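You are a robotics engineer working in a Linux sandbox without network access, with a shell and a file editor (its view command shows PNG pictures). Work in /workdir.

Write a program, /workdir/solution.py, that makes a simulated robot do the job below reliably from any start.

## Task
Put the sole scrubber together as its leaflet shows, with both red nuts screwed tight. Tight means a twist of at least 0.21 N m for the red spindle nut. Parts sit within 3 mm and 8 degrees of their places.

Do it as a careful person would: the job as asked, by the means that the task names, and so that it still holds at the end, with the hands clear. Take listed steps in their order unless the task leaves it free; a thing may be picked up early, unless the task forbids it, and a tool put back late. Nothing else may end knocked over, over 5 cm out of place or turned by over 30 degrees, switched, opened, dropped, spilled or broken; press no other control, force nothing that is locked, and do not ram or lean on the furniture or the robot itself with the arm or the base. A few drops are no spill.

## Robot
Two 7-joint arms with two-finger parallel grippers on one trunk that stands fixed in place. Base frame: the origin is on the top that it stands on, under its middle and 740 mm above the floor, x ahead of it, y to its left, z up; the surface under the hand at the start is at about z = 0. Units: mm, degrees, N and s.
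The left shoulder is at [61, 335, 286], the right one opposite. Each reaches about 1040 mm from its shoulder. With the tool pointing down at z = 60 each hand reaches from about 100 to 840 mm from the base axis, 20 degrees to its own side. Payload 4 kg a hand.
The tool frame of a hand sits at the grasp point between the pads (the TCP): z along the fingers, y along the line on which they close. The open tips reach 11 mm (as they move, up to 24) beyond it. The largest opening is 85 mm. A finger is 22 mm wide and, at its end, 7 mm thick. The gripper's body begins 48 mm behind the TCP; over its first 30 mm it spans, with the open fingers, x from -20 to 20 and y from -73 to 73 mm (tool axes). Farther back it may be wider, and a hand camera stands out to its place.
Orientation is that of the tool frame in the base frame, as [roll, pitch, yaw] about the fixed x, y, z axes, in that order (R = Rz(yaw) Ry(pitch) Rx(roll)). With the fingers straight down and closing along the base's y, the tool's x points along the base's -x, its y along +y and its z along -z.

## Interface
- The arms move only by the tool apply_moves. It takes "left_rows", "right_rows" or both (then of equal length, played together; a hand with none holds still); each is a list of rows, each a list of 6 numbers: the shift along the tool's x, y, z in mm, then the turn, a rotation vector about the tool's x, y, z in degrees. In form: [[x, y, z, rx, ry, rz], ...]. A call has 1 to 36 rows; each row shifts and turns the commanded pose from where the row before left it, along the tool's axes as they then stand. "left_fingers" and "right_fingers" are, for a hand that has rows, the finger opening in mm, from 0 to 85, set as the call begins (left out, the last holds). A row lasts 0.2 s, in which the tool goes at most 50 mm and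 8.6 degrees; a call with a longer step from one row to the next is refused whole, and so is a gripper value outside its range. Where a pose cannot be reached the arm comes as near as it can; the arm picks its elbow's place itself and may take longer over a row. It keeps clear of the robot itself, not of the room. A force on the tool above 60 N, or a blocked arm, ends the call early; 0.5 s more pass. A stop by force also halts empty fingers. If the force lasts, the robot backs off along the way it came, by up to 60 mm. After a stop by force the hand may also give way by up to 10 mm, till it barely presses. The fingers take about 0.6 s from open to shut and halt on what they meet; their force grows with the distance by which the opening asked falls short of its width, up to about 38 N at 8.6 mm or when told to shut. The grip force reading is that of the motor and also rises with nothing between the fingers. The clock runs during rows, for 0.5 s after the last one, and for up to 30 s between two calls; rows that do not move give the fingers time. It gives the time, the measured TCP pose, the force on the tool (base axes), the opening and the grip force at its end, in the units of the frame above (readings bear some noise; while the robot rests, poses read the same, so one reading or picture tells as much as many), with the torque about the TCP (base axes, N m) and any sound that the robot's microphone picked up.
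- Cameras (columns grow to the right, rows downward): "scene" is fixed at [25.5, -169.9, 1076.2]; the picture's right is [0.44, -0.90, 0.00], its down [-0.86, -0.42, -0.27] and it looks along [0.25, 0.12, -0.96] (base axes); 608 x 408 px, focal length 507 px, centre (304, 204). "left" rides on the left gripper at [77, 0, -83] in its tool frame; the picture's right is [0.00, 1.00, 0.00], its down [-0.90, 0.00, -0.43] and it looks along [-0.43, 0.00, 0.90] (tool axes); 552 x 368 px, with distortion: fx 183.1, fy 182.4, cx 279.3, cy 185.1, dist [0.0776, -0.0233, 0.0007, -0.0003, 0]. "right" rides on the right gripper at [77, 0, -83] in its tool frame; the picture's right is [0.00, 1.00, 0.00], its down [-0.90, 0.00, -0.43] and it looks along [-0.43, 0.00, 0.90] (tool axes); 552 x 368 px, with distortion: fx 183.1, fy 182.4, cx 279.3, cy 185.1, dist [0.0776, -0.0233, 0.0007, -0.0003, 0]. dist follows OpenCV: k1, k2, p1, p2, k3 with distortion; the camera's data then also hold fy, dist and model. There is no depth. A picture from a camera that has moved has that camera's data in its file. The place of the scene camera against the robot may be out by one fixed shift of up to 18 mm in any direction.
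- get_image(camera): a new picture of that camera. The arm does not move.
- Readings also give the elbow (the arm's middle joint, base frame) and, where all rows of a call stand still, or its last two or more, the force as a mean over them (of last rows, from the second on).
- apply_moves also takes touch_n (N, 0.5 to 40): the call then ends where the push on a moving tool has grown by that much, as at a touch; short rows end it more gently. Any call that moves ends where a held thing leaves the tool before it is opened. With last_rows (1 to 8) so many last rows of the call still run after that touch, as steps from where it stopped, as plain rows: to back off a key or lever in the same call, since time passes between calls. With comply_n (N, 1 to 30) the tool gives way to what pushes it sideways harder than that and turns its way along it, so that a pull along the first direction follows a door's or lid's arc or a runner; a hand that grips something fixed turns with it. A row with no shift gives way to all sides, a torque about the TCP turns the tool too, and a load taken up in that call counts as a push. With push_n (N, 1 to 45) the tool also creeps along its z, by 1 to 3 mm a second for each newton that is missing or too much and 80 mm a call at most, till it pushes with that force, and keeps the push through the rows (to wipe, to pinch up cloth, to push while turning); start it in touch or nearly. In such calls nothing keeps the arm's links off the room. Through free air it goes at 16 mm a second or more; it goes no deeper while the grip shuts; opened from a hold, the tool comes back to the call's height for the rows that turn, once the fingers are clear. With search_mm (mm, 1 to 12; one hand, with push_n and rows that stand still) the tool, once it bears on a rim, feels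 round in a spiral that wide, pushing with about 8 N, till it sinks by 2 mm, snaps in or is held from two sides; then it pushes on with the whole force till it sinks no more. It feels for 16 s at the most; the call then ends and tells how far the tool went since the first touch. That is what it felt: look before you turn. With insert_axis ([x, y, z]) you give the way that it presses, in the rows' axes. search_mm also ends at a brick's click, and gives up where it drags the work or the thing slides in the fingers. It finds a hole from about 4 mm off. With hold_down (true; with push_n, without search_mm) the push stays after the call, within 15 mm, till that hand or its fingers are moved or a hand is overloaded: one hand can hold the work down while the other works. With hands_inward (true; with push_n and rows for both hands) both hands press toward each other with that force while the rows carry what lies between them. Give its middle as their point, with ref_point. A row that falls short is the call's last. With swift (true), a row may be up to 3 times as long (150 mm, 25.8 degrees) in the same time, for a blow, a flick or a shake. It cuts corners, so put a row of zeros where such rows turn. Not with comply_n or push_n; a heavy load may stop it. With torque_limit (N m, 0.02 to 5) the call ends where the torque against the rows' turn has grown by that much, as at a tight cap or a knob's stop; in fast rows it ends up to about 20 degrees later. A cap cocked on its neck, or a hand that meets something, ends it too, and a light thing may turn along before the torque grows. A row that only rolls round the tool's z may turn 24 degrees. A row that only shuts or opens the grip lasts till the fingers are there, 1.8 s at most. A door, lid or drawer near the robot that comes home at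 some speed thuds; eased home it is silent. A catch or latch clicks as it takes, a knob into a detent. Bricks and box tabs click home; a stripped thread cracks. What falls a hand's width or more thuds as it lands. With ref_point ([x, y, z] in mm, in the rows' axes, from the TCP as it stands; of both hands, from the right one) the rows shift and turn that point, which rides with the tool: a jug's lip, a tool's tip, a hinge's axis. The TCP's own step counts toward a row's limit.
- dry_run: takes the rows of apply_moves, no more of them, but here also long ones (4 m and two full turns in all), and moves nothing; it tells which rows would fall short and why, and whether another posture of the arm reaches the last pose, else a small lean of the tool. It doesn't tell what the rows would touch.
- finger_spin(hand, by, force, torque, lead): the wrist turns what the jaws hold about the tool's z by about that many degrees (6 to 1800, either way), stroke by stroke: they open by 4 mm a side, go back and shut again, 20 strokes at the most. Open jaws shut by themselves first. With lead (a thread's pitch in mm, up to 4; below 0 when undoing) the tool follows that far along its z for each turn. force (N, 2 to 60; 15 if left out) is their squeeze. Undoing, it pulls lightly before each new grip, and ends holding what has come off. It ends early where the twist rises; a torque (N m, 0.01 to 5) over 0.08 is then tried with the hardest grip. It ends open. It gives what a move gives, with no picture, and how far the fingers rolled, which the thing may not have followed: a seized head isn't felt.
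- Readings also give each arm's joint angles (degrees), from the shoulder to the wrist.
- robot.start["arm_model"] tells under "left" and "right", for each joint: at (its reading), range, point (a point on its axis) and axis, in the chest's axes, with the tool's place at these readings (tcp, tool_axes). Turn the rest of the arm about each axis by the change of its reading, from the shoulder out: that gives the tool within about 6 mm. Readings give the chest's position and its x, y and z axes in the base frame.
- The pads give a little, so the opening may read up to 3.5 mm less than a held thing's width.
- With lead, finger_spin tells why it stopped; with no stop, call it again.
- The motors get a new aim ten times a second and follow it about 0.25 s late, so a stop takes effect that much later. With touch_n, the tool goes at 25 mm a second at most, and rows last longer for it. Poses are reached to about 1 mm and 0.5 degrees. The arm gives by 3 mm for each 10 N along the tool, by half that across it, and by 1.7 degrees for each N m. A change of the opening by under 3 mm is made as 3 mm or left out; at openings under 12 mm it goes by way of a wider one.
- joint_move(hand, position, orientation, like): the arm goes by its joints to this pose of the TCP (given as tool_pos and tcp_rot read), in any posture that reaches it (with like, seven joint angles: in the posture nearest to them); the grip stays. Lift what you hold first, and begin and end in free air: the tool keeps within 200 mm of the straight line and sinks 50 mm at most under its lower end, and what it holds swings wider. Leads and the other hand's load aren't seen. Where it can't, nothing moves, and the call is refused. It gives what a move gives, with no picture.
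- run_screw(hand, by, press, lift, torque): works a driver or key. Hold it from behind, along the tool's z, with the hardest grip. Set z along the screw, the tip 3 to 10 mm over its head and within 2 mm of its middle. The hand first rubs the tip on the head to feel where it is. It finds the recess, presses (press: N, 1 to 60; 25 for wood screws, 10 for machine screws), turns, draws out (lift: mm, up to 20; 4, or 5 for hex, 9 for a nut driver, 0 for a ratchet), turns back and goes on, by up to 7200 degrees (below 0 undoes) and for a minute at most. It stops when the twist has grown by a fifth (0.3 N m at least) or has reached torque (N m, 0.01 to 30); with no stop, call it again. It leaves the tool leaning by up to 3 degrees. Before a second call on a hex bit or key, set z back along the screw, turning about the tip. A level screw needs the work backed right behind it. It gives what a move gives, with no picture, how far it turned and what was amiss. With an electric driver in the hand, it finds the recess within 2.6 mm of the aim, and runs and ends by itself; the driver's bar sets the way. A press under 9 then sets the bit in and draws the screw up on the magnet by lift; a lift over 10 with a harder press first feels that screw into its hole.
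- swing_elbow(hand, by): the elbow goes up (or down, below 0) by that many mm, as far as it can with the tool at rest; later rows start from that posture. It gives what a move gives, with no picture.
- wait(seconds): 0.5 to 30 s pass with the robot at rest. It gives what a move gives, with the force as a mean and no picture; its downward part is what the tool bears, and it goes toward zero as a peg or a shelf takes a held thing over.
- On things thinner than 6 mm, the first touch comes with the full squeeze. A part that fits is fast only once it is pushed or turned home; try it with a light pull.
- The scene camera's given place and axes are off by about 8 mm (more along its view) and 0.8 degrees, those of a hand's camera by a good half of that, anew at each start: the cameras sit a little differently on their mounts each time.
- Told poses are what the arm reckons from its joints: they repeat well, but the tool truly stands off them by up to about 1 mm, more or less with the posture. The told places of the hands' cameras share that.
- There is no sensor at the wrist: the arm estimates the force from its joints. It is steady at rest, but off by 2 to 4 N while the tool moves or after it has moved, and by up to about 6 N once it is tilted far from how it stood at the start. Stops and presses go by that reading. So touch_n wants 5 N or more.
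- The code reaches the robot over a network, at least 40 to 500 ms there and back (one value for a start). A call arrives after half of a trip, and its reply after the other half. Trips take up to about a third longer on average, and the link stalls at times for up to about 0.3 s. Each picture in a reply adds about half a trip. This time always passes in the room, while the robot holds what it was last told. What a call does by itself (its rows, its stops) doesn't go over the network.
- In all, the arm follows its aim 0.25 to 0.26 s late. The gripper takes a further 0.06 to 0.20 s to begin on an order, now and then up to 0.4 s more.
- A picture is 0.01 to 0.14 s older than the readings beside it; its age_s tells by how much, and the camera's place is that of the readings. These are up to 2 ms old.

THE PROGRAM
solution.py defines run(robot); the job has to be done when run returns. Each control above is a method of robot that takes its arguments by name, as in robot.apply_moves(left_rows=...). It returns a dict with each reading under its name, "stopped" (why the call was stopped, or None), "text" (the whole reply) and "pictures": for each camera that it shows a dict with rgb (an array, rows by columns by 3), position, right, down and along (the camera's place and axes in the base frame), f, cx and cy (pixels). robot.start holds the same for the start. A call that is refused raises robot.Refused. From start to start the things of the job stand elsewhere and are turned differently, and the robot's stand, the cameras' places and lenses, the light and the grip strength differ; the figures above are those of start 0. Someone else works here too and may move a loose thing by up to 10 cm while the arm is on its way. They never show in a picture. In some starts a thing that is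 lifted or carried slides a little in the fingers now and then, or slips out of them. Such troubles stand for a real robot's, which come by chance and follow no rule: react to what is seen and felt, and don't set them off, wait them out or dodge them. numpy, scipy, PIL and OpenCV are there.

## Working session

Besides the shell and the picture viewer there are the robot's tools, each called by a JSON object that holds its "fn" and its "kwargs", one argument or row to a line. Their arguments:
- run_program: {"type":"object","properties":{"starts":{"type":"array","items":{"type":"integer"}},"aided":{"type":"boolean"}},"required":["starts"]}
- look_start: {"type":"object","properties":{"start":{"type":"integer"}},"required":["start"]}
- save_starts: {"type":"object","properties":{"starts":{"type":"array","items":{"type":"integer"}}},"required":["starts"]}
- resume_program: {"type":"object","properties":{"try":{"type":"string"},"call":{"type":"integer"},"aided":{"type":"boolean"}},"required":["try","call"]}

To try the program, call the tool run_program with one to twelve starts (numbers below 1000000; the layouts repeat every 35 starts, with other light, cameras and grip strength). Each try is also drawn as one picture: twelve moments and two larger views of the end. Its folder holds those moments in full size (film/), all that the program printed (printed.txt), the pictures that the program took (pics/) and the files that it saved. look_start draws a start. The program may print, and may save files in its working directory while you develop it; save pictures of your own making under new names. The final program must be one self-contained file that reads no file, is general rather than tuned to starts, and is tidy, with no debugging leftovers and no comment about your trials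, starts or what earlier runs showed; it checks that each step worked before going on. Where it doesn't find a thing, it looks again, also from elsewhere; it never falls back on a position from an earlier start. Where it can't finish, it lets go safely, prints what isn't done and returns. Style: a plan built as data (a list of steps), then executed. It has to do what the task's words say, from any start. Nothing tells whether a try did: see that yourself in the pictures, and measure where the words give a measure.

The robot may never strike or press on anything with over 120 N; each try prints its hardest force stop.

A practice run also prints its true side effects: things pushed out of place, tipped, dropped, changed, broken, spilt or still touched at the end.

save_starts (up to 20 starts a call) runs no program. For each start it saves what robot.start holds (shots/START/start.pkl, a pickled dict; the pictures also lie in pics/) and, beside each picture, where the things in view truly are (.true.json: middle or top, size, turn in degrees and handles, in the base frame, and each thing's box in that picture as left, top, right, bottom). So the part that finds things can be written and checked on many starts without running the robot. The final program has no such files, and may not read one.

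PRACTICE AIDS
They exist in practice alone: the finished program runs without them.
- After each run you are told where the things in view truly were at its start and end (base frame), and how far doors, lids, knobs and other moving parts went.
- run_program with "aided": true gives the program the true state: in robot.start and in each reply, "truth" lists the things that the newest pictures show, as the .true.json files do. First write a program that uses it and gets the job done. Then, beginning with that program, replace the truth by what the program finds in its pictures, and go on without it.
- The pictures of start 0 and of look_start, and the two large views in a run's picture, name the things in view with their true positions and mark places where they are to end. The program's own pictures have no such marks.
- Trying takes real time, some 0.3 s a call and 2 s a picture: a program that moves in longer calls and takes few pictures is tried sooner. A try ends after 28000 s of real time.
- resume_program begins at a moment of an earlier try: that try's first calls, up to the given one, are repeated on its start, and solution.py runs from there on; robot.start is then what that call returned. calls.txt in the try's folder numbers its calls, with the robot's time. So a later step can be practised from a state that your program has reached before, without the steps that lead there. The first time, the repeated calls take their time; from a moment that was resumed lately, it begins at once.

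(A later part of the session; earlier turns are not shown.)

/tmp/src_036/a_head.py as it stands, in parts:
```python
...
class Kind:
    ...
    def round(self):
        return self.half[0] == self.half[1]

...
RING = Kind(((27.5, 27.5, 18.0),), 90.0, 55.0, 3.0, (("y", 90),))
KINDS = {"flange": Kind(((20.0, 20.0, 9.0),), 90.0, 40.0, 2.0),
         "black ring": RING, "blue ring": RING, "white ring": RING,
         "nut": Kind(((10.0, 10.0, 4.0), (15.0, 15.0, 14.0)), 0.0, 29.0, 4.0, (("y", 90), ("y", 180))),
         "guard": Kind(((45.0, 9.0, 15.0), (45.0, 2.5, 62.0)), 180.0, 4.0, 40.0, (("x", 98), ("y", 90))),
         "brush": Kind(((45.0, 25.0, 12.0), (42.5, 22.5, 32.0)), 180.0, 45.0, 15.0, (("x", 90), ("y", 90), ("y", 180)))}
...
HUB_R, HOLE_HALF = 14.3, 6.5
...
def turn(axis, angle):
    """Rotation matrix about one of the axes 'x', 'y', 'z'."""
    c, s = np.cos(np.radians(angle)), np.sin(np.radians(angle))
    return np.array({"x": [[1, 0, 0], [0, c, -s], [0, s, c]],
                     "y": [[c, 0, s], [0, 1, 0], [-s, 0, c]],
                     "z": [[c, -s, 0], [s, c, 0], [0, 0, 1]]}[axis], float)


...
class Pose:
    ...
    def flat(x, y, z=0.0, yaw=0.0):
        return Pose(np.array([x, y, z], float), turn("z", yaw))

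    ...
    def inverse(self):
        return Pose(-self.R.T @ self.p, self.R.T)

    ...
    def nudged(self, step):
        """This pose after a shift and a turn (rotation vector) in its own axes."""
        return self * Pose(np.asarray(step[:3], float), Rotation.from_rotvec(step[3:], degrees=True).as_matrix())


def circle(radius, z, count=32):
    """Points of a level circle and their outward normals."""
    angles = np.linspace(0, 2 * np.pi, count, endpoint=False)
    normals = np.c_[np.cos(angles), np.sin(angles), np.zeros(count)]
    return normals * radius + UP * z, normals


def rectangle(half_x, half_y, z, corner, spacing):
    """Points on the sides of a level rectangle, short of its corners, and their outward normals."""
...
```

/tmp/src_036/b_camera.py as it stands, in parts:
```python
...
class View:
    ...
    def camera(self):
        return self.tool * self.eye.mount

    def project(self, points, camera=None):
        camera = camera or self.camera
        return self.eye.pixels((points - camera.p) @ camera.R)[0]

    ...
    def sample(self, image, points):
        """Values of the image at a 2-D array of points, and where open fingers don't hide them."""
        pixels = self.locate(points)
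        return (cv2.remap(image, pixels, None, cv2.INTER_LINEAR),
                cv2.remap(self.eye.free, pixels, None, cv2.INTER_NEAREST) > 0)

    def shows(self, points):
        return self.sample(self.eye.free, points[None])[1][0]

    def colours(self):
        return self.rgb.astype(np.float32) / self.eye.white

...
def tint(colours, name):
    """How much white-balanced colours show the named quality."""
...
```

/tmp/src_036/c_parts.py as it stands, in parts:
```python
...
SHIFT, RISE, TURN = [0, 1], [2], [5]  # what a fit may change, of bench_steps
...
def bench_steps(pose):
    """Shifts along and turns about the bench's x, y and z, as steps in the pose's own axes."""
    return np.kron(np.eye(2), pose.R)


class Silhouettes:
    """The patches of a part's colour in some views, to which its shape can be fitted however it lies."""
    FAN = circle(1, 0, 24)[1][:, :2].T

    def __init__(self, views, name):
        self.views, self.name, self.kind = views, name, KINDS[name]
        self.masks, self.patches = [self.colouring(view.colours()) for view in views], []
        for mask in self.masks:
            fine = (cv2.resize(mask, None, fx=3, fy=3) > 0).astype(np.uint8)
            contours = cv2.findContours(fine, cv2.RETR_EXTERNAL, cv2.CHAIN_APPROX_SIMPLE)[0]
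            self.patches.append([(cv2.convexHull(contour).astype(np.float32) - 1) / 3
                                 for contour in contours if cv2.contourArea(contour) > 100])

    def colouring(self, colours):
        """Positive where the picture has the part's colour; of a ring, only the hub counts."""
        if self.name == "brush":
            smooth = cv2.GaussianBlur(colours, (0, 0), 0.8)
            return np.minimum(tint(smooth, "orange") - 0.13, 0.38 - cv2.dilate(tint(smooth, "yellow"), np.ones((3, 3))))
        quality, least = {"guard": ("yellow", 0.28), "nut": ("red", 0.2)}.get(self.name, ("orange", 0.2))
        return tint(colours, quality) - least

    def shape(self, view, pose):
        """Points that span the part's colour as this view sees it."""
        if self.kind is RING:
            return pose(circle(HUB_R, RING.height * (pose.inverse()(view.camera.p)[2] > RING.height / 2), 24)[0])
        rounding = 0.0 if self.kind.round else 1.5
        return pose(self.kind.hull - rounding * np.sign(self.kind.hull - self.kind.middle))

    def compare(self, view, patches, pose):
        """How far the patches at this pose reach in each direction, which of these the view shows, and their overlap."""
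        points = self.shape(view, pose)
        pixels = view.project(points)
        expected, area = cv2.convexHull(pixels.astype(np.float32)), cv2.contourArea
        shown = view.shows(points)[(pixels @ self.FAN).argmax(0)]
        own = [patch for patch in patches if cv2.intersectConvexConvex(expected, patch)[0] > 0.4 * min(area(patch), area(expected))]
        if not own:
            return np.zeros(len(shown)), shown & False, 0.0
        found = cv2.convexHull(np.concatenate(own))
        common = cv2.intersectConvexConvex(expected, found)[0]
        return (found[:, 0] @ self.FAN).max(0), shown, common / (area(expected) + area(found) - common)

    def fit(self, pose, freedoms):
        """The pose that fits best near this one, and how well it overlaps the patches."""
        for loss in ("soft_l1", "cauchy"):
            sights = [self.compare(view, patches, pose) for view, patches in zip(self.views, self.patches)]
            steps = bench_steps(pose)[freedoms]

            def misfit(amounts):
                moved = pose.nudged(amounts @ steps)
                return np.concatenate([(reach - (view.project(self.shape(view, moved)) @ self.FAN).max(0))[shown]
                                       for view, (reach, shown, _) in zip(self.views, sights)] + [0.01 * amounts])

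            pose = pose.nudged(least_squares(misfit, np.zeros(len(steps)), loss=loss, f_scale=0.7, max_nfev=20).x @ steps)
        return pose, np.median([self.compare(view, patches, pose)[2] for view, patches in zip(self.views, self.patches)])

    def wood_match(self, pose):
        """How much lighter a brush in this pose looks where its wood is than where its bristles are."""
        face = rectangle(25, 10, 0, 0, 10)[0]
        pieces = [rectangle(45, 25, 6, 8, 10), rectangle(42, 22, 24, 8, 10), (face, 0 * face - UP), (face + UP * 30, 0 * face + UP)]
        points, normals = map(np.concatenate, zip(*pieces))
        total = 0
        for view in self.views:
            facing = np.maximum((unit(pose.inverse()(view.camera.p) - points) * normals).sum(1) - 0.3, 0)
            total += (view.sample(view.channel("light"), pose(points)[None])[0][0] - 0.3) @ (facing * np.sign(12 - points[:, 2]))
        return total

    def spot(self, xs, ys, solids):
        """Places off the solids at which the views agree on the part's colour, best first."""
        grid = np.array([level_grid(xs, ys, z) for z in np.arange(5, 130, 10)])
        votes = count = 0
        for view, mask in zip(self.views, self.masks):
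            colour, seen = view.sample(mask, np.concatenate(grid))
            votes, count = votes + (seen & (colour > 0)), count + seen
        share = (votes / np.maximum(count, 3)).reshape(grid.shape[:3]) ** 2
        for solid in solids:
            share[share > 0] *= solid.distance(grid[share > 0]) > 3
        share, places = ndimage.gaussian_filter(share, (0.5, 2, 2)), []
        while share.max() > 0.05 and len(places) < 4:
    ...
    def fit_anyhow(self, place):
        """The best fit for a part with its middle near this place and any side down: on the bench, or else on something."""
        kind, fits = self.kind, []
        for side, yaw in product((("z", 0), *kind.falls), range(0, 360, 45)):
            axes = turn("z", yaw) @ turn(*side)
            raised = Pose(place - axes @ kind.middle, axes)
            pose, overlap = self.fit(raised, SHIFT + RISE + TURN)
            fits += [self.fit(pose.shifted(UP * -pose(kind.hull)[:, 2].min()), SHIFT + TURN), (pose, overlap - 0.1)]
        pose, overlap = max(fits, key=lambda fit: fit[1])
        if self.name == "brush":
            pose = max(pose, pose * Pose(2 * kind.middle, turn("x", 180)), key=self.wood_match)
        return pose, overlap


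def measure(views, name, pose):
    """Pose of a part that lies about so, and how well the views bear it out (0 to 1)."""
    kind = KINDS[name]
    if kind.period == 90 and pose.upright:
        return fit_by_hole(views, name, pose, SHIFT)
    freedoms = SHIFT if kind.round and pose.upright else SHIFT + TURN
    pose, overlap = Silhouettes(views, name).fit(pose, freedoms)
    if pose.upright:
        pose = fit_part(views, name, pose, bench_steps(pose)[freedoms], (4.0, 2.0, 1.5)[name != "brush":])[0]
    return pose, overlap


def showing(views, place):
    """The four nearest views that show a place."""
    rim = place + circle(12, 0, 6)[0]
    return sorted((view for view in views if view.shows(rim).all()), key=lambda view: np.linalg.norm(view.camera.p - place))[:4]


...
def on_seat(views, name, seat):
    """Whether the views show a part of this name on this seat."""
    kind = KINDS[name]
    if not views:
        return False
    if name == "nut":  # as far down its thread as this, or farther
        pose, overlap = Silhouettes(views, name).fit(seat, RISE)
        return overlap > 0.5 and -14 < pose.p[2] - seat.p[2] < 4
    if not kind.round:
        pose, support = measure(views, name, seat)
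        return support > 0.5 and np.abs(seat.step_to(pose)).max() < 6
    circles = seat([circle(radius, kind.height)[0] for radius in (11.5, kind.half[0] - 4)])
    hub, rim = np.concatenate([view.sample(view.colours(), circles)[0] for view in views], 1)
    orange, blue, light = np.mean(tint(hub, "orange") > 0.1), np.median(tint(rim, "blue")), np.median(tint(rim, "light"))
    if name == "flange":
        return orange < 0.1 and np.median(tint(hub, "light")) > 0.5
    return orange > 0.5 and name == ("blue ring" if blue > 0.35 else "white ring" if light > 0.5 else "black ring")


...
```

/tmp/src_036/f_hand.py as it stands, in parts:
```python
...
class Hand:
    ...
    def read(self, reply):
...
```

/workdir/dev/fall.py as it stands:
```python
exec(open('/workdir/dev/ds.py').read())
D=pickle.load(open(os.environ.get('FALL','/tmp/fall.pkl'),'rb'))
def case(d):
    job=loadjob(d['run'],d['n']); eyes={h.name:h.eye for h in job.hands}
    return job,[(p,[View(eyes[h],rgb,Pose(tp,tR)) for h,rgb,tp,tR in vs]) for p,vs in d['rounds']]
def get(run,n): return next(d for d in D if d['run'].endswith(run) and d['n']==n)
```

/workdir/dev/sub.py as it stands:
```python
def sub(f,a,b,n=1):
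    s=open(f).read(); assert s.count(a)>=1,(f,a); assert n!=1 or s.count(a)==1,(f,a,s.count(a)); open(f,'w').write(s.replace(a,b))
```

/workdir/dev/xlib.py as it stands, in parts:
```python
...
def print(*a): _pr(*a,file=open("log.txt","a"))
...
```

View /workdir/viz/a.png

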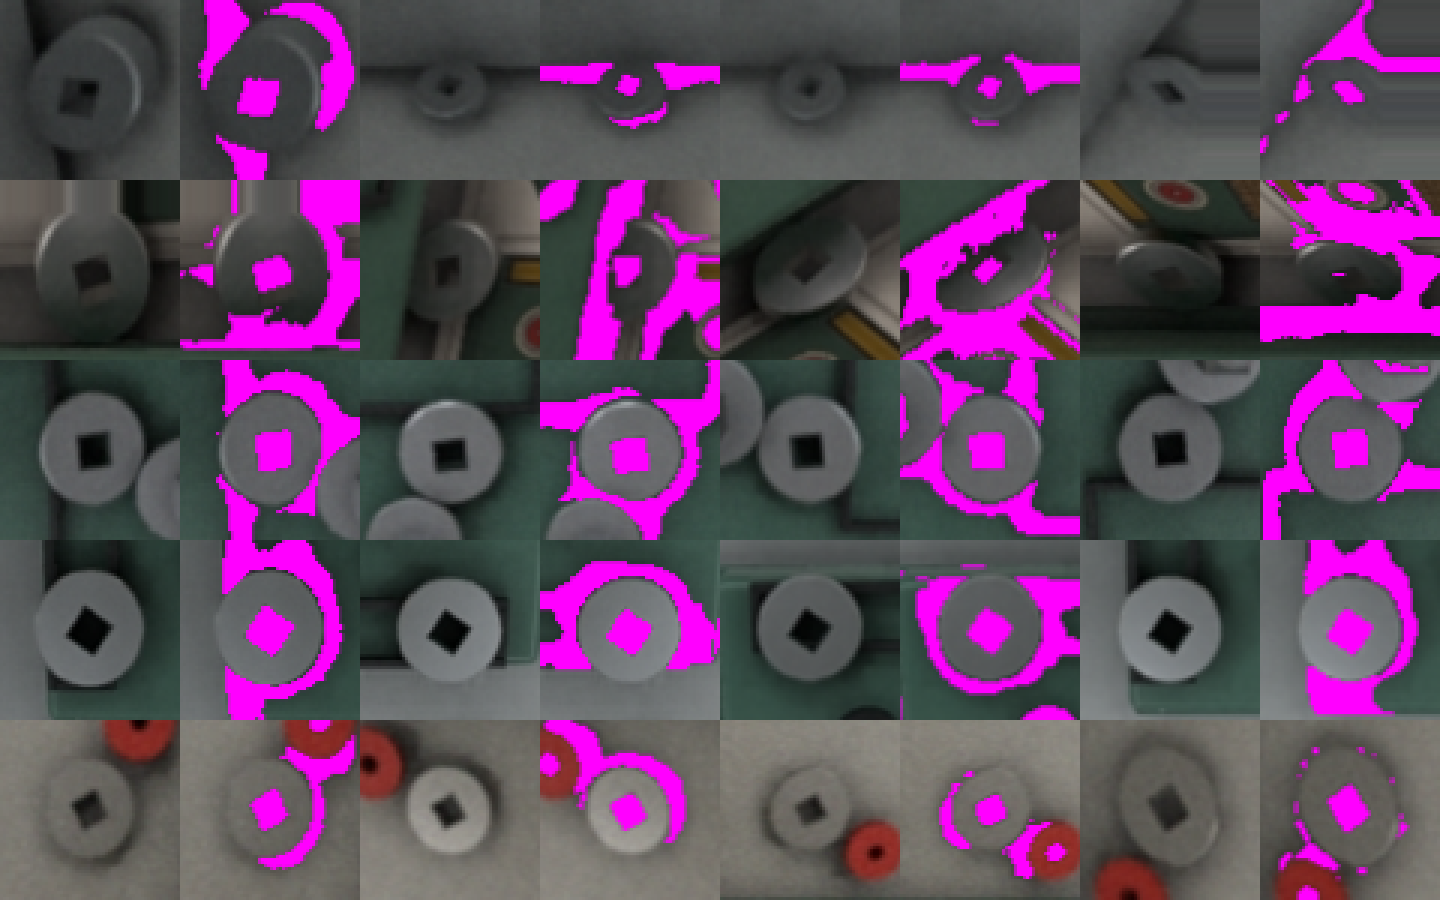

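```bash
cd /workdir; cat > /tmp/ed1.py <<'EOF'
s=open('src/c_parts.py').read()
a=s.index('class Silhouettes:'); b=s.index('def measure(')
new='''class Silhouettes:
    """The patches that mark a part in some views, to which its shape can be fitted however it lies.

    They are those of its colour; of a ring only the hub counts, and of a flange the dark hole.
    """
    FAN = circle(1, 0, 24)[1][:, :2].T

    def __init__(self, views, name):
        self.views, self.name, self.kind = views, name, KINDS[name]
        self.patches = [self.find_patches(view.colours()) for view in views]

    def marking(self, colours):
        """Positive where a picture shows the part's mark."""
        smooth = cv2.GaussianBlur(colours, (0, 0), 0.7)
        if self.name == "flange":
            face = cv2.morphologyEx(smooth, cv2.MORPH_CLOSE, cv2.getStructuringElement(cv2.MORPH_ELLIPSE, (19, 19)))
            shade = tint(smooth, "light") / tint(face, "light")
            return np.minimum(np.minimum(0.55 + 0.5 * cv2.erode(shade, np.ones((7, 7))), 0.8) - shade,
                              0.3 - np.abs(tint(face, "blue")) - np.abs(tint(face, "green")))
        if self.name == "brush":
            return np.minimum(tint(smooth, "orange") - 0.13, 0.38 - cv2.dilate(tint(smooth, "yellow"), np.ones((3, 3))))
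        quality, least = {"guard": ("yellow", 0.28), "nut": ("red", 0.2)}.get(self.name, ("orange", 0.2))
        return tint(colours, quality) - least

    def find_patches(self, colours):
        """Convex outlines of the marks in a picture."""
        fine = (cv2.resize(self.marking(colours), None, fx=3, fy=3) > 0).astype(np.uint8)
        patches = []
        for contour in cv2.findContours(fine, cv2.RETR_LIST, cv2.CHAIN_APPROX_SIMPLE)[0]:
            hull, size = cv2.convexHull(contour), -cv2.contourArea(contour, oriented=True)
            if size > 100 and (self.name != "flange" or 0.85 * cv2.contourArea(hull) < size < 4000):
                patches.append((hull.astype(np.float32) - 1) / 3)
        return patches

    def shape(self, view, pose):
        """Points that span the part's mark as this view sees it."""
        kind = self.kind
        if kind.period == 90:
            face = kind.height * (pose.inverse()(view.camera.p)[2] > kind.height / 2)
            return pose((circle(HUB_R, face, 24) if kind is RING else rectangle(HOLE_HALF, HOLE_HALF, face, 1, 9))[0])
        return pose(kind.hull - (0.0 if kind.round else 1.5) * np.sign(kind.hull - kind.middle))

    def compare(self, view, patches, pose):
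        """How far the patches at this pose reach in each direction, which of these the view shows, and their overlap."""
        points = self.shape(view, pose)
        pixels = view.project(points)
        expected, area = cv2.convexHull(pixels.astype(np.float32)), cv2.contourArea
        shown = view.shows(points)[(pixels @ self.FAN).argmax(0)]
        own = [patch for patch in patches if cv2.intersectConvexConvex(expected, patch)[0] > 0.4 * min(area(patch), area(expected))]
        if not own:
            return np.zeros(len(shown)), shown & False, 0.0
        found = cv2.convexHull(np.concatenate(own))
        common = cv2.intersectConvexConvex(expected, found)[0]
        return (found[:, 0] @ self.FAN).max(0), shown, common / (area(expected) + area(found) - common)

    def fit(self, pose, freedoms):
        """The pose that fits best near this one, and how well it overlaps the patches in each view."""
        for loss in ("soft_l1", "cauchy"):
            sights = [self.compare(view, patches, pose) for view, patches in zip(self.views, self.patches)]
            steps = bench_steps(pose)[freedoms]

            def misfit(amounts):
                moved = pose.nudged(amounts @ steps)
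                return np.concatenate([(reach - (view.project(self.shape(view, moved)) @ self.FAN).max(0))[shown]
                                       for view, (reach, shown, _) in zip(self.views, sights)] + [0.01 * amounts])

            pose = pose.nudged(least_squares(misfit, np.zeros(len(steps)), loss=loss, f_scale=0.7, max_nfev=20).x @ steps)
        return pose, np.array([self.compare(view, patches, pose)[2] for view, patches in zip(self.views, self.patches)])

'''
rest=s[s.index('    def wood_match'):b]
s=s[:a]+new+rest+s[b:]
s=s.replace('''    pose, overlap = Silhouettes(views, name).fit(pose, freedoms)
''','''    pose, overlaps = Silhouettes(views, name).fit(pose, freedoms)
''').replace("    return pose, overlap\n\n\ndef showing","    return pose, np.median(overlaps)\n\n\ndef showing")
s=s.replace('''        pose, overlap = Silhouettes(views, name).fit(seat, RISE)
        return overlap > 0.5''','''        pose, overlaps = Silhouettes(views, name).fit(seat, RISE)
        return np.median(overlaps) > 0.5''')
open('src/c_parts.py','w').write(s)
EOF
python /tmp/ed1.py; cat > /tmp/f3.py <<'EOF'
exec(open('/workdir/dev/fall.py').read())
ALL=list(range(6))
for d in D:
    if not d['truth'] or d['name'] not in sys.argv[1]: continue
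    t=d['truth'][0]; c=np.array(t['centre']); name=d['name']; kind=KINDS[name]
    if t['tilt'] in (0,180) and c[2]<kind.height/2+2 and len(sys.argv)<3: continue
    job,R=case(d); V=showing([v for _,vs in R[:2] for v in vs],c); S=Silhouettes(V,name); t0=time.time()
    fits=[]
    for side,yaw in product((('z',0),('y',45),*(kind.falls or [('y',90)])),range(0,360,45)):
        axes=turn('z',yaw)@turn(*side); P=Pose(c+[3,-3,3]-axes@kind.middle,axes)
        P,o=S.fit(P,SHIFT+RISE+TURN); fits.append((P,o))
    fits.sort(key=lambda f:-f[1].sum()); free=sorted((S.fit(P,ALL) for P,o in fits[:6]),key=lambda f:-f[1].sum())
    print(d['run'][-7:],d['n'],name,c,t['tilt'],t['yaw'],'%.1fs'%(time.time()-t0))
    for P,o in fits[:3]+free[:1]: print('    ',P(kind.middle)-c,'z',P.R[:,2],'tilt %.0f'%np.degrees(np.arccos(np.clip(P.R[2,2],-1,1))),o,'%.2f'%o.mean())
EOF
python /tmp/f3.py "flange black ring blue ring white ring"
```

```text
start11 242 blue ring [ 215. -489.   27.] 94 -2.0 0.2s
     [-62.6   -7.43 -72.87] z [0.23 0.67 0.71] tilt 45 [0.28] 0.28
     [-62.16  -7.33 -72.39] z [0.23 0.67 0.71] tilt 45 [0.28] 0.28
     [-24.31  -5.39 -29.82] z [ 0.25 -0.97  0.  ] tilt 90 [0.12] 0.12
     [-27.29  -5.72 -32.81] z [-0.05  0.98  0.17] tilt 80 [0.82] 0.82
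start35 116 flange [402. 112.  62.] 0 146.0 3.0s
     [-0.1   0.23 -2.26] z [0. 0. 1.] tilt 0 [0.92 0.88 0.9  0.91] 0.90
     [-0.1   0.23 -2.26] z [0. 0. 1.] tilt 0 [0.92 0.88 0.9  0.91] 0.90
     [-0.1   0.23 -2.26] z [0. 0. 1.] tilt 0 [0.92 0.88 0.9  0.91] 0.90
     [ 1.26 -0.59 -0.76] z [-0.3   0.2   0.93] tilt 21 [0.92 0.89 0.92 0.88] 0.90
start35 531 blue ring [522. 124.  33.] 56 10.0 1.4s
     [-0.51  1.35 -3.6 ] z [ 0.38 -0.6   0.71] tilt 45 [0.72 0.54 0.79 0.63] 0.67
     [-0.51  1.35 -3.61] z [ 0.38 -0.6   0.71] tilt 45 [0.72 0.54 0.79 0.63] 0.67
     [-0.51  1.35 -3.6 ] z [ 0.38 -0.6   0.71] tilt 45 [0.72 0.54 0.79 0.63] 0.67
     [-0.56  0.93 -0.88] z [ 0.35 -0.77  0.53] tilt 58 [0.9  0.84 0.92 0.87] 0.89
start41 201 flange [ 239. -490.   20.] 78 -153.0 0.5s
     [-31.35 -51.58 -24.71] z [-0.03  1.    0.  ] tilt 90 [0.77] 0.77
     [-31.4  -51.65 -24.74] z [ 0.03 -1.    0.  ] tilt 90 [0.77] 0.77
     [-26.85 -44.55 -21.03] z [-0.05  1.    0.  ] tilt 90 [0.77] 0.77
     [-64.82 -95.13 -50.93] z [0.89 0.25 0.39] tilt 67 [0.88] 0.88
start41 584 blue ring [424. -64.  92.] 178 -84.0 1.7s
     [-0.39  0.2  -2.65] z [0. 0. 1.] tilt 0 [0.93 0.91 0.92 0.91] 0.91
     [-0.39  0.2  -2.65] z [0. 0. 1.] tilt 0 [0.93 0.91 0.92 0.91] 0.91
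     [-0.39  0.2  -2.65] z [0. 0. 1.] tilt 0 [0.93 0.91 0.92 0.91] 0.91
     [-0.11 -2.28 -0.59] z [-0.03  0.3   0.95] tilt 17 [0.94 0.92 0.94 0.93] 0.93
start41 1161 flange [ 239. -492.   20.] 81 -169.0 1.3s
     [-0.57 -2.8  -3.23] z [-0.03 -1.    0.  ] tilt 90 [0.7  0.62 0.68] 0.67
     [-0.57 -2.8  -3.23] z [0.03 1.   0.  ] tilt 90 [0.7  0.62 0.68] 0.67
     [ 0.03 -2.03 -2.35] z [ 0.08 -1.    0.  ] tilt 90 [0.7  0.62 0.68] 0.66
     [ 0.42 -3.15 -5.02] z [-0.21  0.96  0.2 ] tilt 78 [0.85 0.75 0.75] 0.78
start42 92 flange [ 520. -175.   17.] 138 -77.0 2.9s
     [-3.45 -0.6  -6.61] z [0.7  0.1  0.71] tilt 45 [0.83 0.   0.   0.14] 0.24
     [  27.44    7.25 -101.24] z [-0.7  -0.12  0.71] tilt 45 [0.73 0.   0.   0.  ] 0.18
     [-0.43 -0.84 -4.07] z [-0.71 -0.04  0.71] tilt 45 [0.55 0.   0.   0.16] 0.18
     [ 2.16 -0.2   1.19] z [-0.97 -0.12  0.23] tilt 77 [0.74 0.   0.   0.31] 0.26
start45 330 blue ring [524.  -9.  26.] 46 41.0 0.8s
     [ 0.08 -0.76 -4.72] z [-0.71 -0.02  0.71] tilt 45 [0.93 0.93] 0.93
     [ 0.08 -0.76 -4.72] z [-0.71 -0.02  0.71] tilt 45 [0.93 0.93] 0.93
     [ 0.08 -0.76 -4.73] z [-0.71 -0.02  0.71] tilt 45 [0.93 0.93] 0.93
     [ 0.59 -1.1  -3.38] z [-0.76  0.03  0.64] tilt 50 [0.94 0.95] 0.94
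start51 405 black ring [299. 270.  27.] 90 -83.0 1.3s
     [10.67  0.67 -2.81] z [0. 0. 1.] tilt 0 [0.81 0.8  0.73] 0.78
     [10.67  0.67 -2.81] z [0. 0. 1.] tilt 0 [0.81 0.8  0.73] 0.78
     [10.67  0.67 -2.81] z [0. 0. 1.] tilt 0 [0.81 0.8  0.73] 0.78
     [12.8   1.   -1.53] z [-0.11 -0.03  0.99] tilt 6 [0.85 0.8  0.65] 0.77
start52 158 flange [ 392. -113.   59.] 12 -174.0 3.3s
     [ 0.05 -1.06 -3.45] z [0. 0. 1.] tilt 0 [0.83 0.8  0.85 0.86] 0.84
     [ 0.05 -1.06 -3.45] z [0. 0. 1.] tilt 0 [0.83 0.8  0.85 0.86] 0.84
     [ 0.05 -1.06 -3.45] z [0. 0. 1.] tilt 0 [0.83 0.8  0.85 0.86] 0.84
     [-0.15  1.05 -0.14] z [ 0.03 -0.55  0.84] tilt 33 [0.88 0.81 0.87 0.89] 0.86
start52 738 flange [ 396. -115.   58.] 12 -172.0 3.6s
     [-0.55 -1.12 -1.81] z [0. 0. 1.] tilt 0 [0.84 0.78 0.84 0.89] 0.84
     [-0.55 -1.12 -1.81] z [0. 0. 1.] tilt 0 [0.84 0.78 0.84 0.89] 0.84
     [-0.55 -1.12 -1.81] z [0. 0. 1.] tilt 0 [0.84 0.78 0.84 0.89] 0.84
     [-2.5  -1.12  0.29] z [0.5  0.03 0.87] tilt 30 [0.88 0.83 0.78 0.9 ] 0.85
start54 401 black ring [299. -88.  18.] 180 -151.0 1.6s
     [ 2.28  1.97 16.87] z [0. 0. 1.] tilt 0 [0.78 0.79 0.65 0.68] 0.72
     [ 2.28  1.97 16.87] z [0. 0. 1.] tilt 0 [0.78 0.79 0.65 0.68] 0.72
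     [ 2.28  1.97 16.87] z [0. 0. 1.] tilt 0 [0.78 0.79 0.65 0.68] 0.72
     [ 1.31  1.11 16.05] z [0.13 0.12 0.98] tilt 10 [0.78 0.79 0.68 0.71] 0.74
start54 508 black ring [281.  24.  17.] 18 177.0 1.5s
     [ 1.97 -3.22  9.33] z [0. 0. 1.] tilt 0 [0.88 0.85 0.77 0.75] 0.81
     [ 1.97 -3.22  9.33] z [0. 0. 1.] tilt 0 [0.88 0.85 0.77 0.75] 0.81
     [ 1.97 -3.22  9.33] z [0. 0. 1.] tilt 0 [0.88 0.85 0.77 0.75] 0.81
     [ 1.76 -0.87  7.58] z [ 0.01 -0.29  0.96] tilt 17 [0.87 0.9  0.81 0.82] 0.85
start54 806 blue ring [ 521. -170.   53.] 149 -127.0 1.5s
     [ 1.13 -2.6   0.1 ] z [-0.41  0.58  0.71] tilt 45 [0.81 0.89 0.82 0.89] 0.85
     [ 1.13 -2.6   0.1 ] z [-0.41  0.58  0.71] tilt 45 [0.81 0.89 0.82 0.89] 0.85
     [ 1.13 -2.6   0.1 ] z [-0.41  0.58  0.71] tilt 45 [0.81 0.89 0.82 0.89] 0.85
     [ 0.29 -0.98 -0.47] z [-0.36  0.47  0.81] tilt 36 [0.93 0.95 0.9  0.91] 0.92
start54 1014 white ring [469. -65.  78.] 68 111.0 1.6s
     [2.11 0.01 0.92] z [0.71 0.   0.71] tilt 45 [0.64 0.63 0.42 0.55] 0.56
     [2.11 0.01 0.98] z [0.71 0.   0.71] tilt 45 [0.64 0.63 0.42 0.54] 0.56
     [2.11 0.01 0.98] z [0.71 0.   0.71] tilt 45 [0.64 0.63 0.42 0.54] 0.56
     [-0.42  1.06  6.08] z [ 0.87 -0.03  0.49] tilt 61 [0.88 0.72 0.59 0.83] 0.76
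```

```bash
cd /workdir; cat > /tmp/f2.py <<'EOF'
exec(open('/workdir/dev/fall.py').read())
rows=[]
for key in [('54',401),('54',508),('51',405),('54',1014),('42',92),('11',242)]:
    d=get(*key); job,R=case(d); c=np.array(d['truth'][0]['centre']); V=[v for _,vs in R[:2] for v in vs]; row=[]
    S=Silhouettes(V,d['name'])
    for v,P in zip(V,S.patches):
        px=v.project(c[None])[0]; im=cv2.resize(cv2.getRectSubPix(v.rgb,(60,60),tuple(map(float,px))),None,fx=3,fy=3,interpolation=cv2.INTER_CUBIC)
        im=np.clip(im*1.4,0,255).astype(np.uint8)
        for p in P: cv2.polylines(im,[((p-px+29.5)*3+1).round().astype(np.int32)],True,(255,0,255))
        cv2.putText(im,str(v.camera.p.round().astype(int)),(2,12),0,0.4,(0,255,0)); row.append(im)
    row+=[0*im]*(8-len(row)); rows.append(np.hstack(row))
cv2.imwrite('/workdir/viz/a.png',np.vstack(rows)[...,::-1])
EOF
python /tmp/f2.py
```

```text
(no output)
```

View /workdir/viz/a.png

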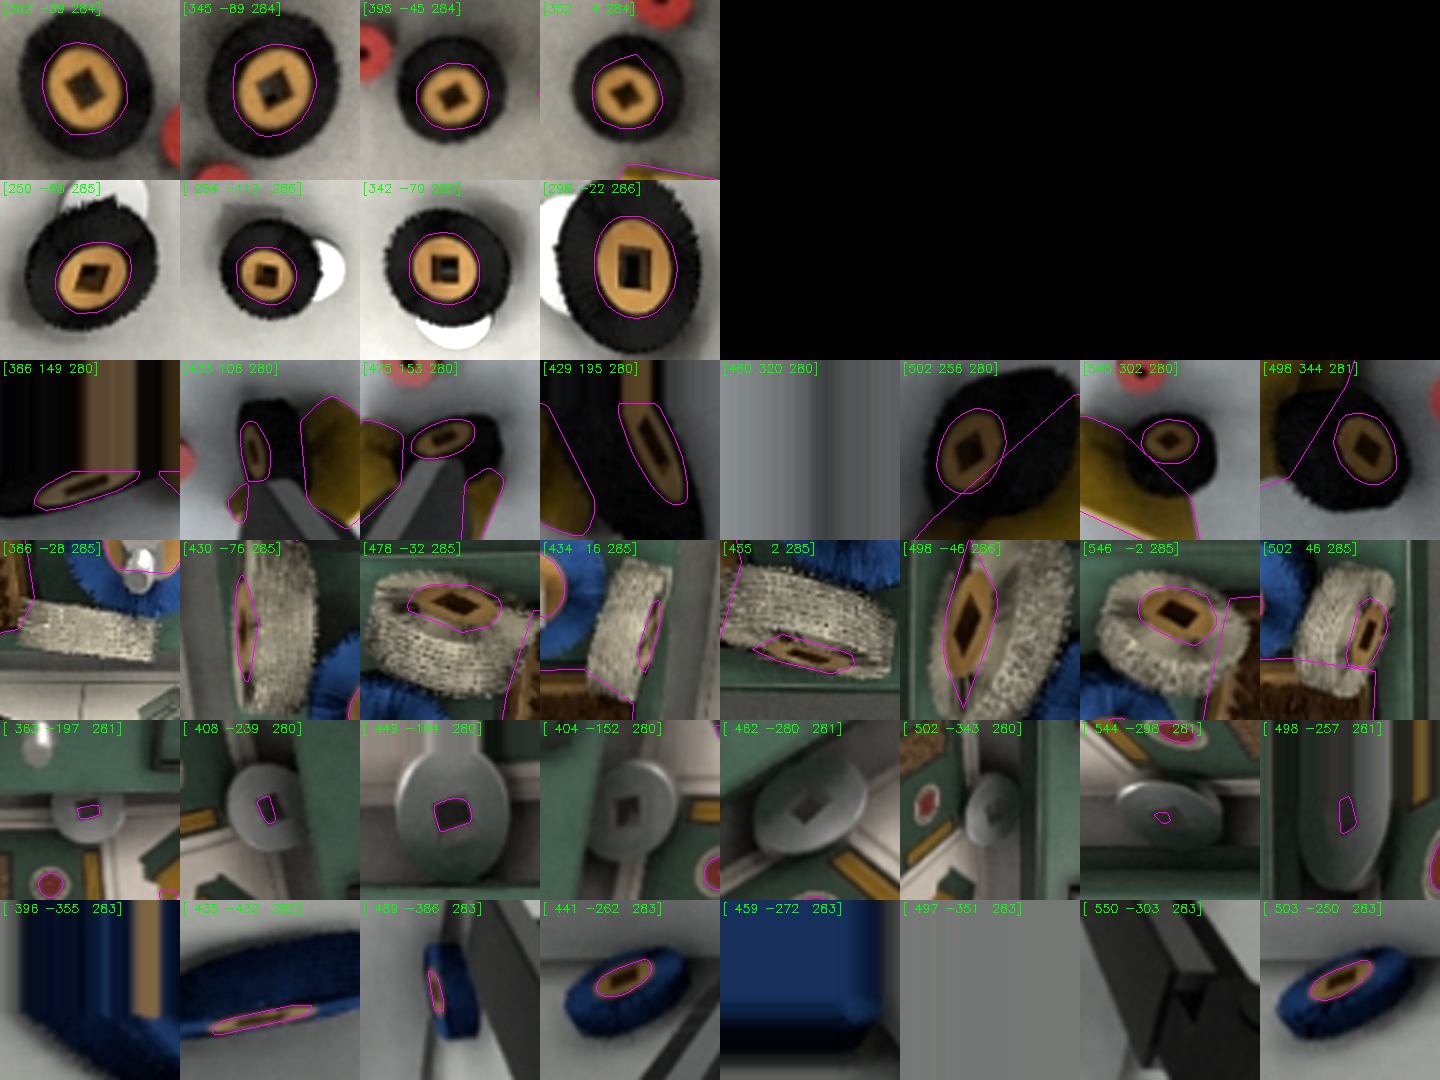

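```bash
cd /workdir; cat > /tmp/ed2.py <<'EOF'
exec(open('dev/sub.py').read())
C='src/c_parts.py'
s=open(C).read()
a=s.index('    def marking(self'); b=s.index('    def find_patches')
s=s[:a]+'''    def marking(self, colours):
        """Positive where a picture shows the part's mark."""
        if self.name == "guard":
            return tint(colours, "yellow") - 0.28
        if self.name == "nut":
            return tint(colours, "red") - 0.2
        smooth, near = cv2.GaussianBlur(colours, (0, 0), 0.7), np.ones((7, 7))
        if self.name == "flange":
            face = cv2.morphologyEx(smooth, cv2.MORPH_CLOSE, cv2.getStructuringElement(cv2.MORPH_ELLIPSE, (19, 19)))
            shade, grey = tint(smooth, "light") / tint(face, "light"), 0.3 - np.abs(tint(face, "blue")) - np.abs(tint(face, "green"))
            return np.minimum(np.minimum(0.5 + 0.5 * cv2.erode(shade, near), 0.8) - shade, grey)
        brown = np.minimum(tint(smooth, "orange") - 0.13, 0.38 - cv2.dilate(tint(smooth, "yellow"), np.ones((3, 3))))
        warm = tint(smooth, "warm")
        if self.kind is RING:
            return np.minimum(brown - 0.05, warm - 0.45 * (cv2.dilate(warm, near) + cv2.erode(warm, near)))
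        return brown

'''+s[b:]
open(C,'w').write(s)
EOF
python /tmp/ed2.py; python /tmp/f2.py; python - <<'EOF'
exec(open('/workdir/dev/fall.py').read())
out={}
for d in D:
    if 'ring' in d['name'] and d['truth'] and d['truth'][0]['tilt'] in (0,180) and d['truth'][0]['centre'][2]==9:
        job,R=case(d); c=np.array(d['truth'][0]['centre']); P=Pose.flat(*c[:2])
        V=showing([v for _,vs in R[:1] for v in vs],c)
        if not V: continue
        hub,rim=np.concatenate([v.sample(v.colours(),P([circle(r,18)[0] for r in (11.5,23)]))[0] for v in V],1)
        print(d['run'][-2:],d['name'],'hub yellow %.2f %.2f orange %.2f light %.2f | rim light %.2f ratio %.2f blue %.2f orange %.2f'%(np.median(tint(hub,'yellow')),np.percentile(tint(hub,'yellow'),95),np.median(tint(hub,'orange')),np.median(tint(hub,'light')),np.median(tint(rim,'light')),np.median(tint(rim,'light'))/np.median(tint(hub,'light')),np.median(tint(rim,'blue')),np.median(tint(rim,'orange'))))
EOF
```

```text
18 blue ring hub yellow 0.25 0.29 orange 0.45 light 0.85 | rim light 0.42 ratio 0.50 blue 0.61 orange -0.98
36 blue ring hub yellow 0.25 0.29 orange 0.45 light 0.78 | rim light 0.40 ratio 0.51 blue 0.61 orange -0.98
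37 white ring hub yellow 0.27 0.29 orange 0.49 light 0.86 | rim light 1.04 ratio 1.21 blue -0.09 orange 0.09
40 black ring hub yellow 0.26 0.29 orange 0.47 light 0.86 | rim light 0.13 ratio 0.15 blue 0.02 orange -0.04
43 black ring hub yellow 0.23 0.27 orange 0.42 light 0.97 | rim light 0.18 ratio 0.18 blue 0.08 orange -0.13
46 blue ring hub yellow 0.24 0.27 orange 0.43 light 0.84 | rim light 0.42 ratio 0.50 blue 0.61 orange -0.99
t8 white ring hub yellow 0.27 0.29 orange 0.47 light 0.88 | rim light 1.00 ratio 1.13 blue -0.09 orange 0.09
35 black ring hub yellow 0.28 0.29 orange 0.52 light 0.72 | rim light 0.14 ratio 0.19 blue 0.03 orange -0.09
35 black ring hub yellow 0.26 0.28 orange 0.49 light 0.76 | rim light 0.13 ratio 0.18 blue 0.04 orange -0.09
41 black ring hub yellow 0.28 0.30 orange 0.51 light 0.81 | rim light 0.14 ratio 0.17 blue 0.04 orange -0.09
41 black ring hub yellow 0.28 0.29 orange 0.51 light 0.83 | rim light 0.14 ratio 0.17 blue 0.03 orange -0.07
41 blue ring hub yellow 0.24 0.28 orange 0.45 light 0.83 | rim light 0.40 ratio 0.49 blue 0.63 orange -1.01
41 blue ring hub yellow 0.16 0.23 orange 0.34 light 0.93 | rim light 0.37 ratio 0.40 blue 0.62 orange -0.97
41 blue ring hub yellow 0.24 0.27 orange 0.45 light 0.89 | rim light 0.47 ratio 0.52 blue 0.64 orange -1.03
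41 white ring hub yellow 0.24 0.28 orange 0.45 light 0.85 | rim light 1.04 ratio 1.21 blue -0.09 orange 0.09
42 black ring hub yellow 0.27 0.30 orange 0.49 light 0.83 | rim light 0.12 ratio 0.14 blue 0.00 orange -0.06
42 black ring hub yellow 0.24 0.27 orange 0.43 light 0.86 | rim light 0.14 ratio 0.16 blue 0.01 orange -0.05
42 blue ring hub yellow 0.13 0.17 orange 0.27 light 1.16 | rim light 0.38 ratio 0.32 blue 0.61 orange -0.99
44 black ring hub yellow 0.26 0.29 orange 0.48 light 0.90 | rim light 0.17 ratio 0.19 blue 0.06 orange -0.11
44 blue ring hub yellow 0.24 0.27 orange 0.45 light 0.78 | rim light 0.38 ratio 0.49 blue 0.62 orange -0.98
44 blue ring hub yellow 0.23 0.27 orange 0.43 light 0.84 | rim light 0.40 ratio 0.47 blue 0.61 orange -0.96
45 blue ring hub yellow 0.24 0.28 orange 0.44 light 0.85 | rim light 0.44 ratio 0.52 blue 0.61 orange -0.98
47 blue ring hub yellow 0.23 0.27 orange 0.44 light 0.76 | rim light 0.40 ratio 0.53 blue 0.60 orange -0.97
47 white ring hub yellow 0.26 0.29 orange 0.46 light 0.98 | rim light 1.13 ratio 1.16 blue -0.09 orange 0.09
50 black ring hub yellow 0.26 0.29 orange 0.48 light 0.71 | rim light 0.10 ratio 0.13 blue 0.06 orange -0.11
50 white ring hub yellow 0.26 0.28 orange 0.47 light 0.76 | rim light 0.94 ratio 1.24 blue -0.09 orange 0.09
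51 black ring hub yellow 0.27 0.30 orange 0.48 light 0.74 | rim light 0.12 ratio 0.16 blue 0.05 orange -0.10
52 black ring hub yellow 0.25 0.29 orange 0.43 light 1.13 | rim light 0.17 ratio 0.15 blue 0.05 orange -0.10
52 black ring hub yellow 0.23 0.26 orange 0.44 light 1.09 | rim light 0.19 ratio 0.17 blue 0.04 orange -0.09
52 blue ring hub yellow 0.23 0.26 orange 0.43 light 0.83 | rim light 0.42 ratio 0.51 blue 0.61 orange -0.98
52 blue ring hub yellow 0.24 0.27 orange 0.46 light 0.86 | rim light 0.45 ratio 0.53 blue 0.62 orange -1.00
52 white ring hub yellow 0.26 0.27 orange 0.46 light 0.85 | rim light 1.06 ratio 1.25 blue -0.09 orange 0.09
53 black ring hub yellow 0.18 0.20 orange 0.33 light 1.24 | rim light 0.14 ratio 0.12 blue 0.02 orange -0.08
53 black ring hub yellow 0.27 0.29 orange 0.48 light 0.87 | rim light 0.15 ratio 0.17 blue 0.03 orange -0.09
53 blue ring hub yellow 0.25 0.28 orange 0.45 light 0.82 | rim light 0.42 ratio 0.51 blue 0.61 orange -0.96
54 black ring hub yellow 0.27 0.30 orange 0.48 light 0.77 | rim light 0.11 ratio 0.15 blue -0.03 orange -0.00
54 black ring hub yellow 0.26 0.28 orange 0.46 light 0.68 | rim light 0.13 ratio 0.19 blue 0.02 orange -0.06
54 white ring hub yellow 0.27 0.30 orange 0.48 light 0.80 | rim light 1.07 ratio 1.35 blue -0.09 orange 0.09
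```

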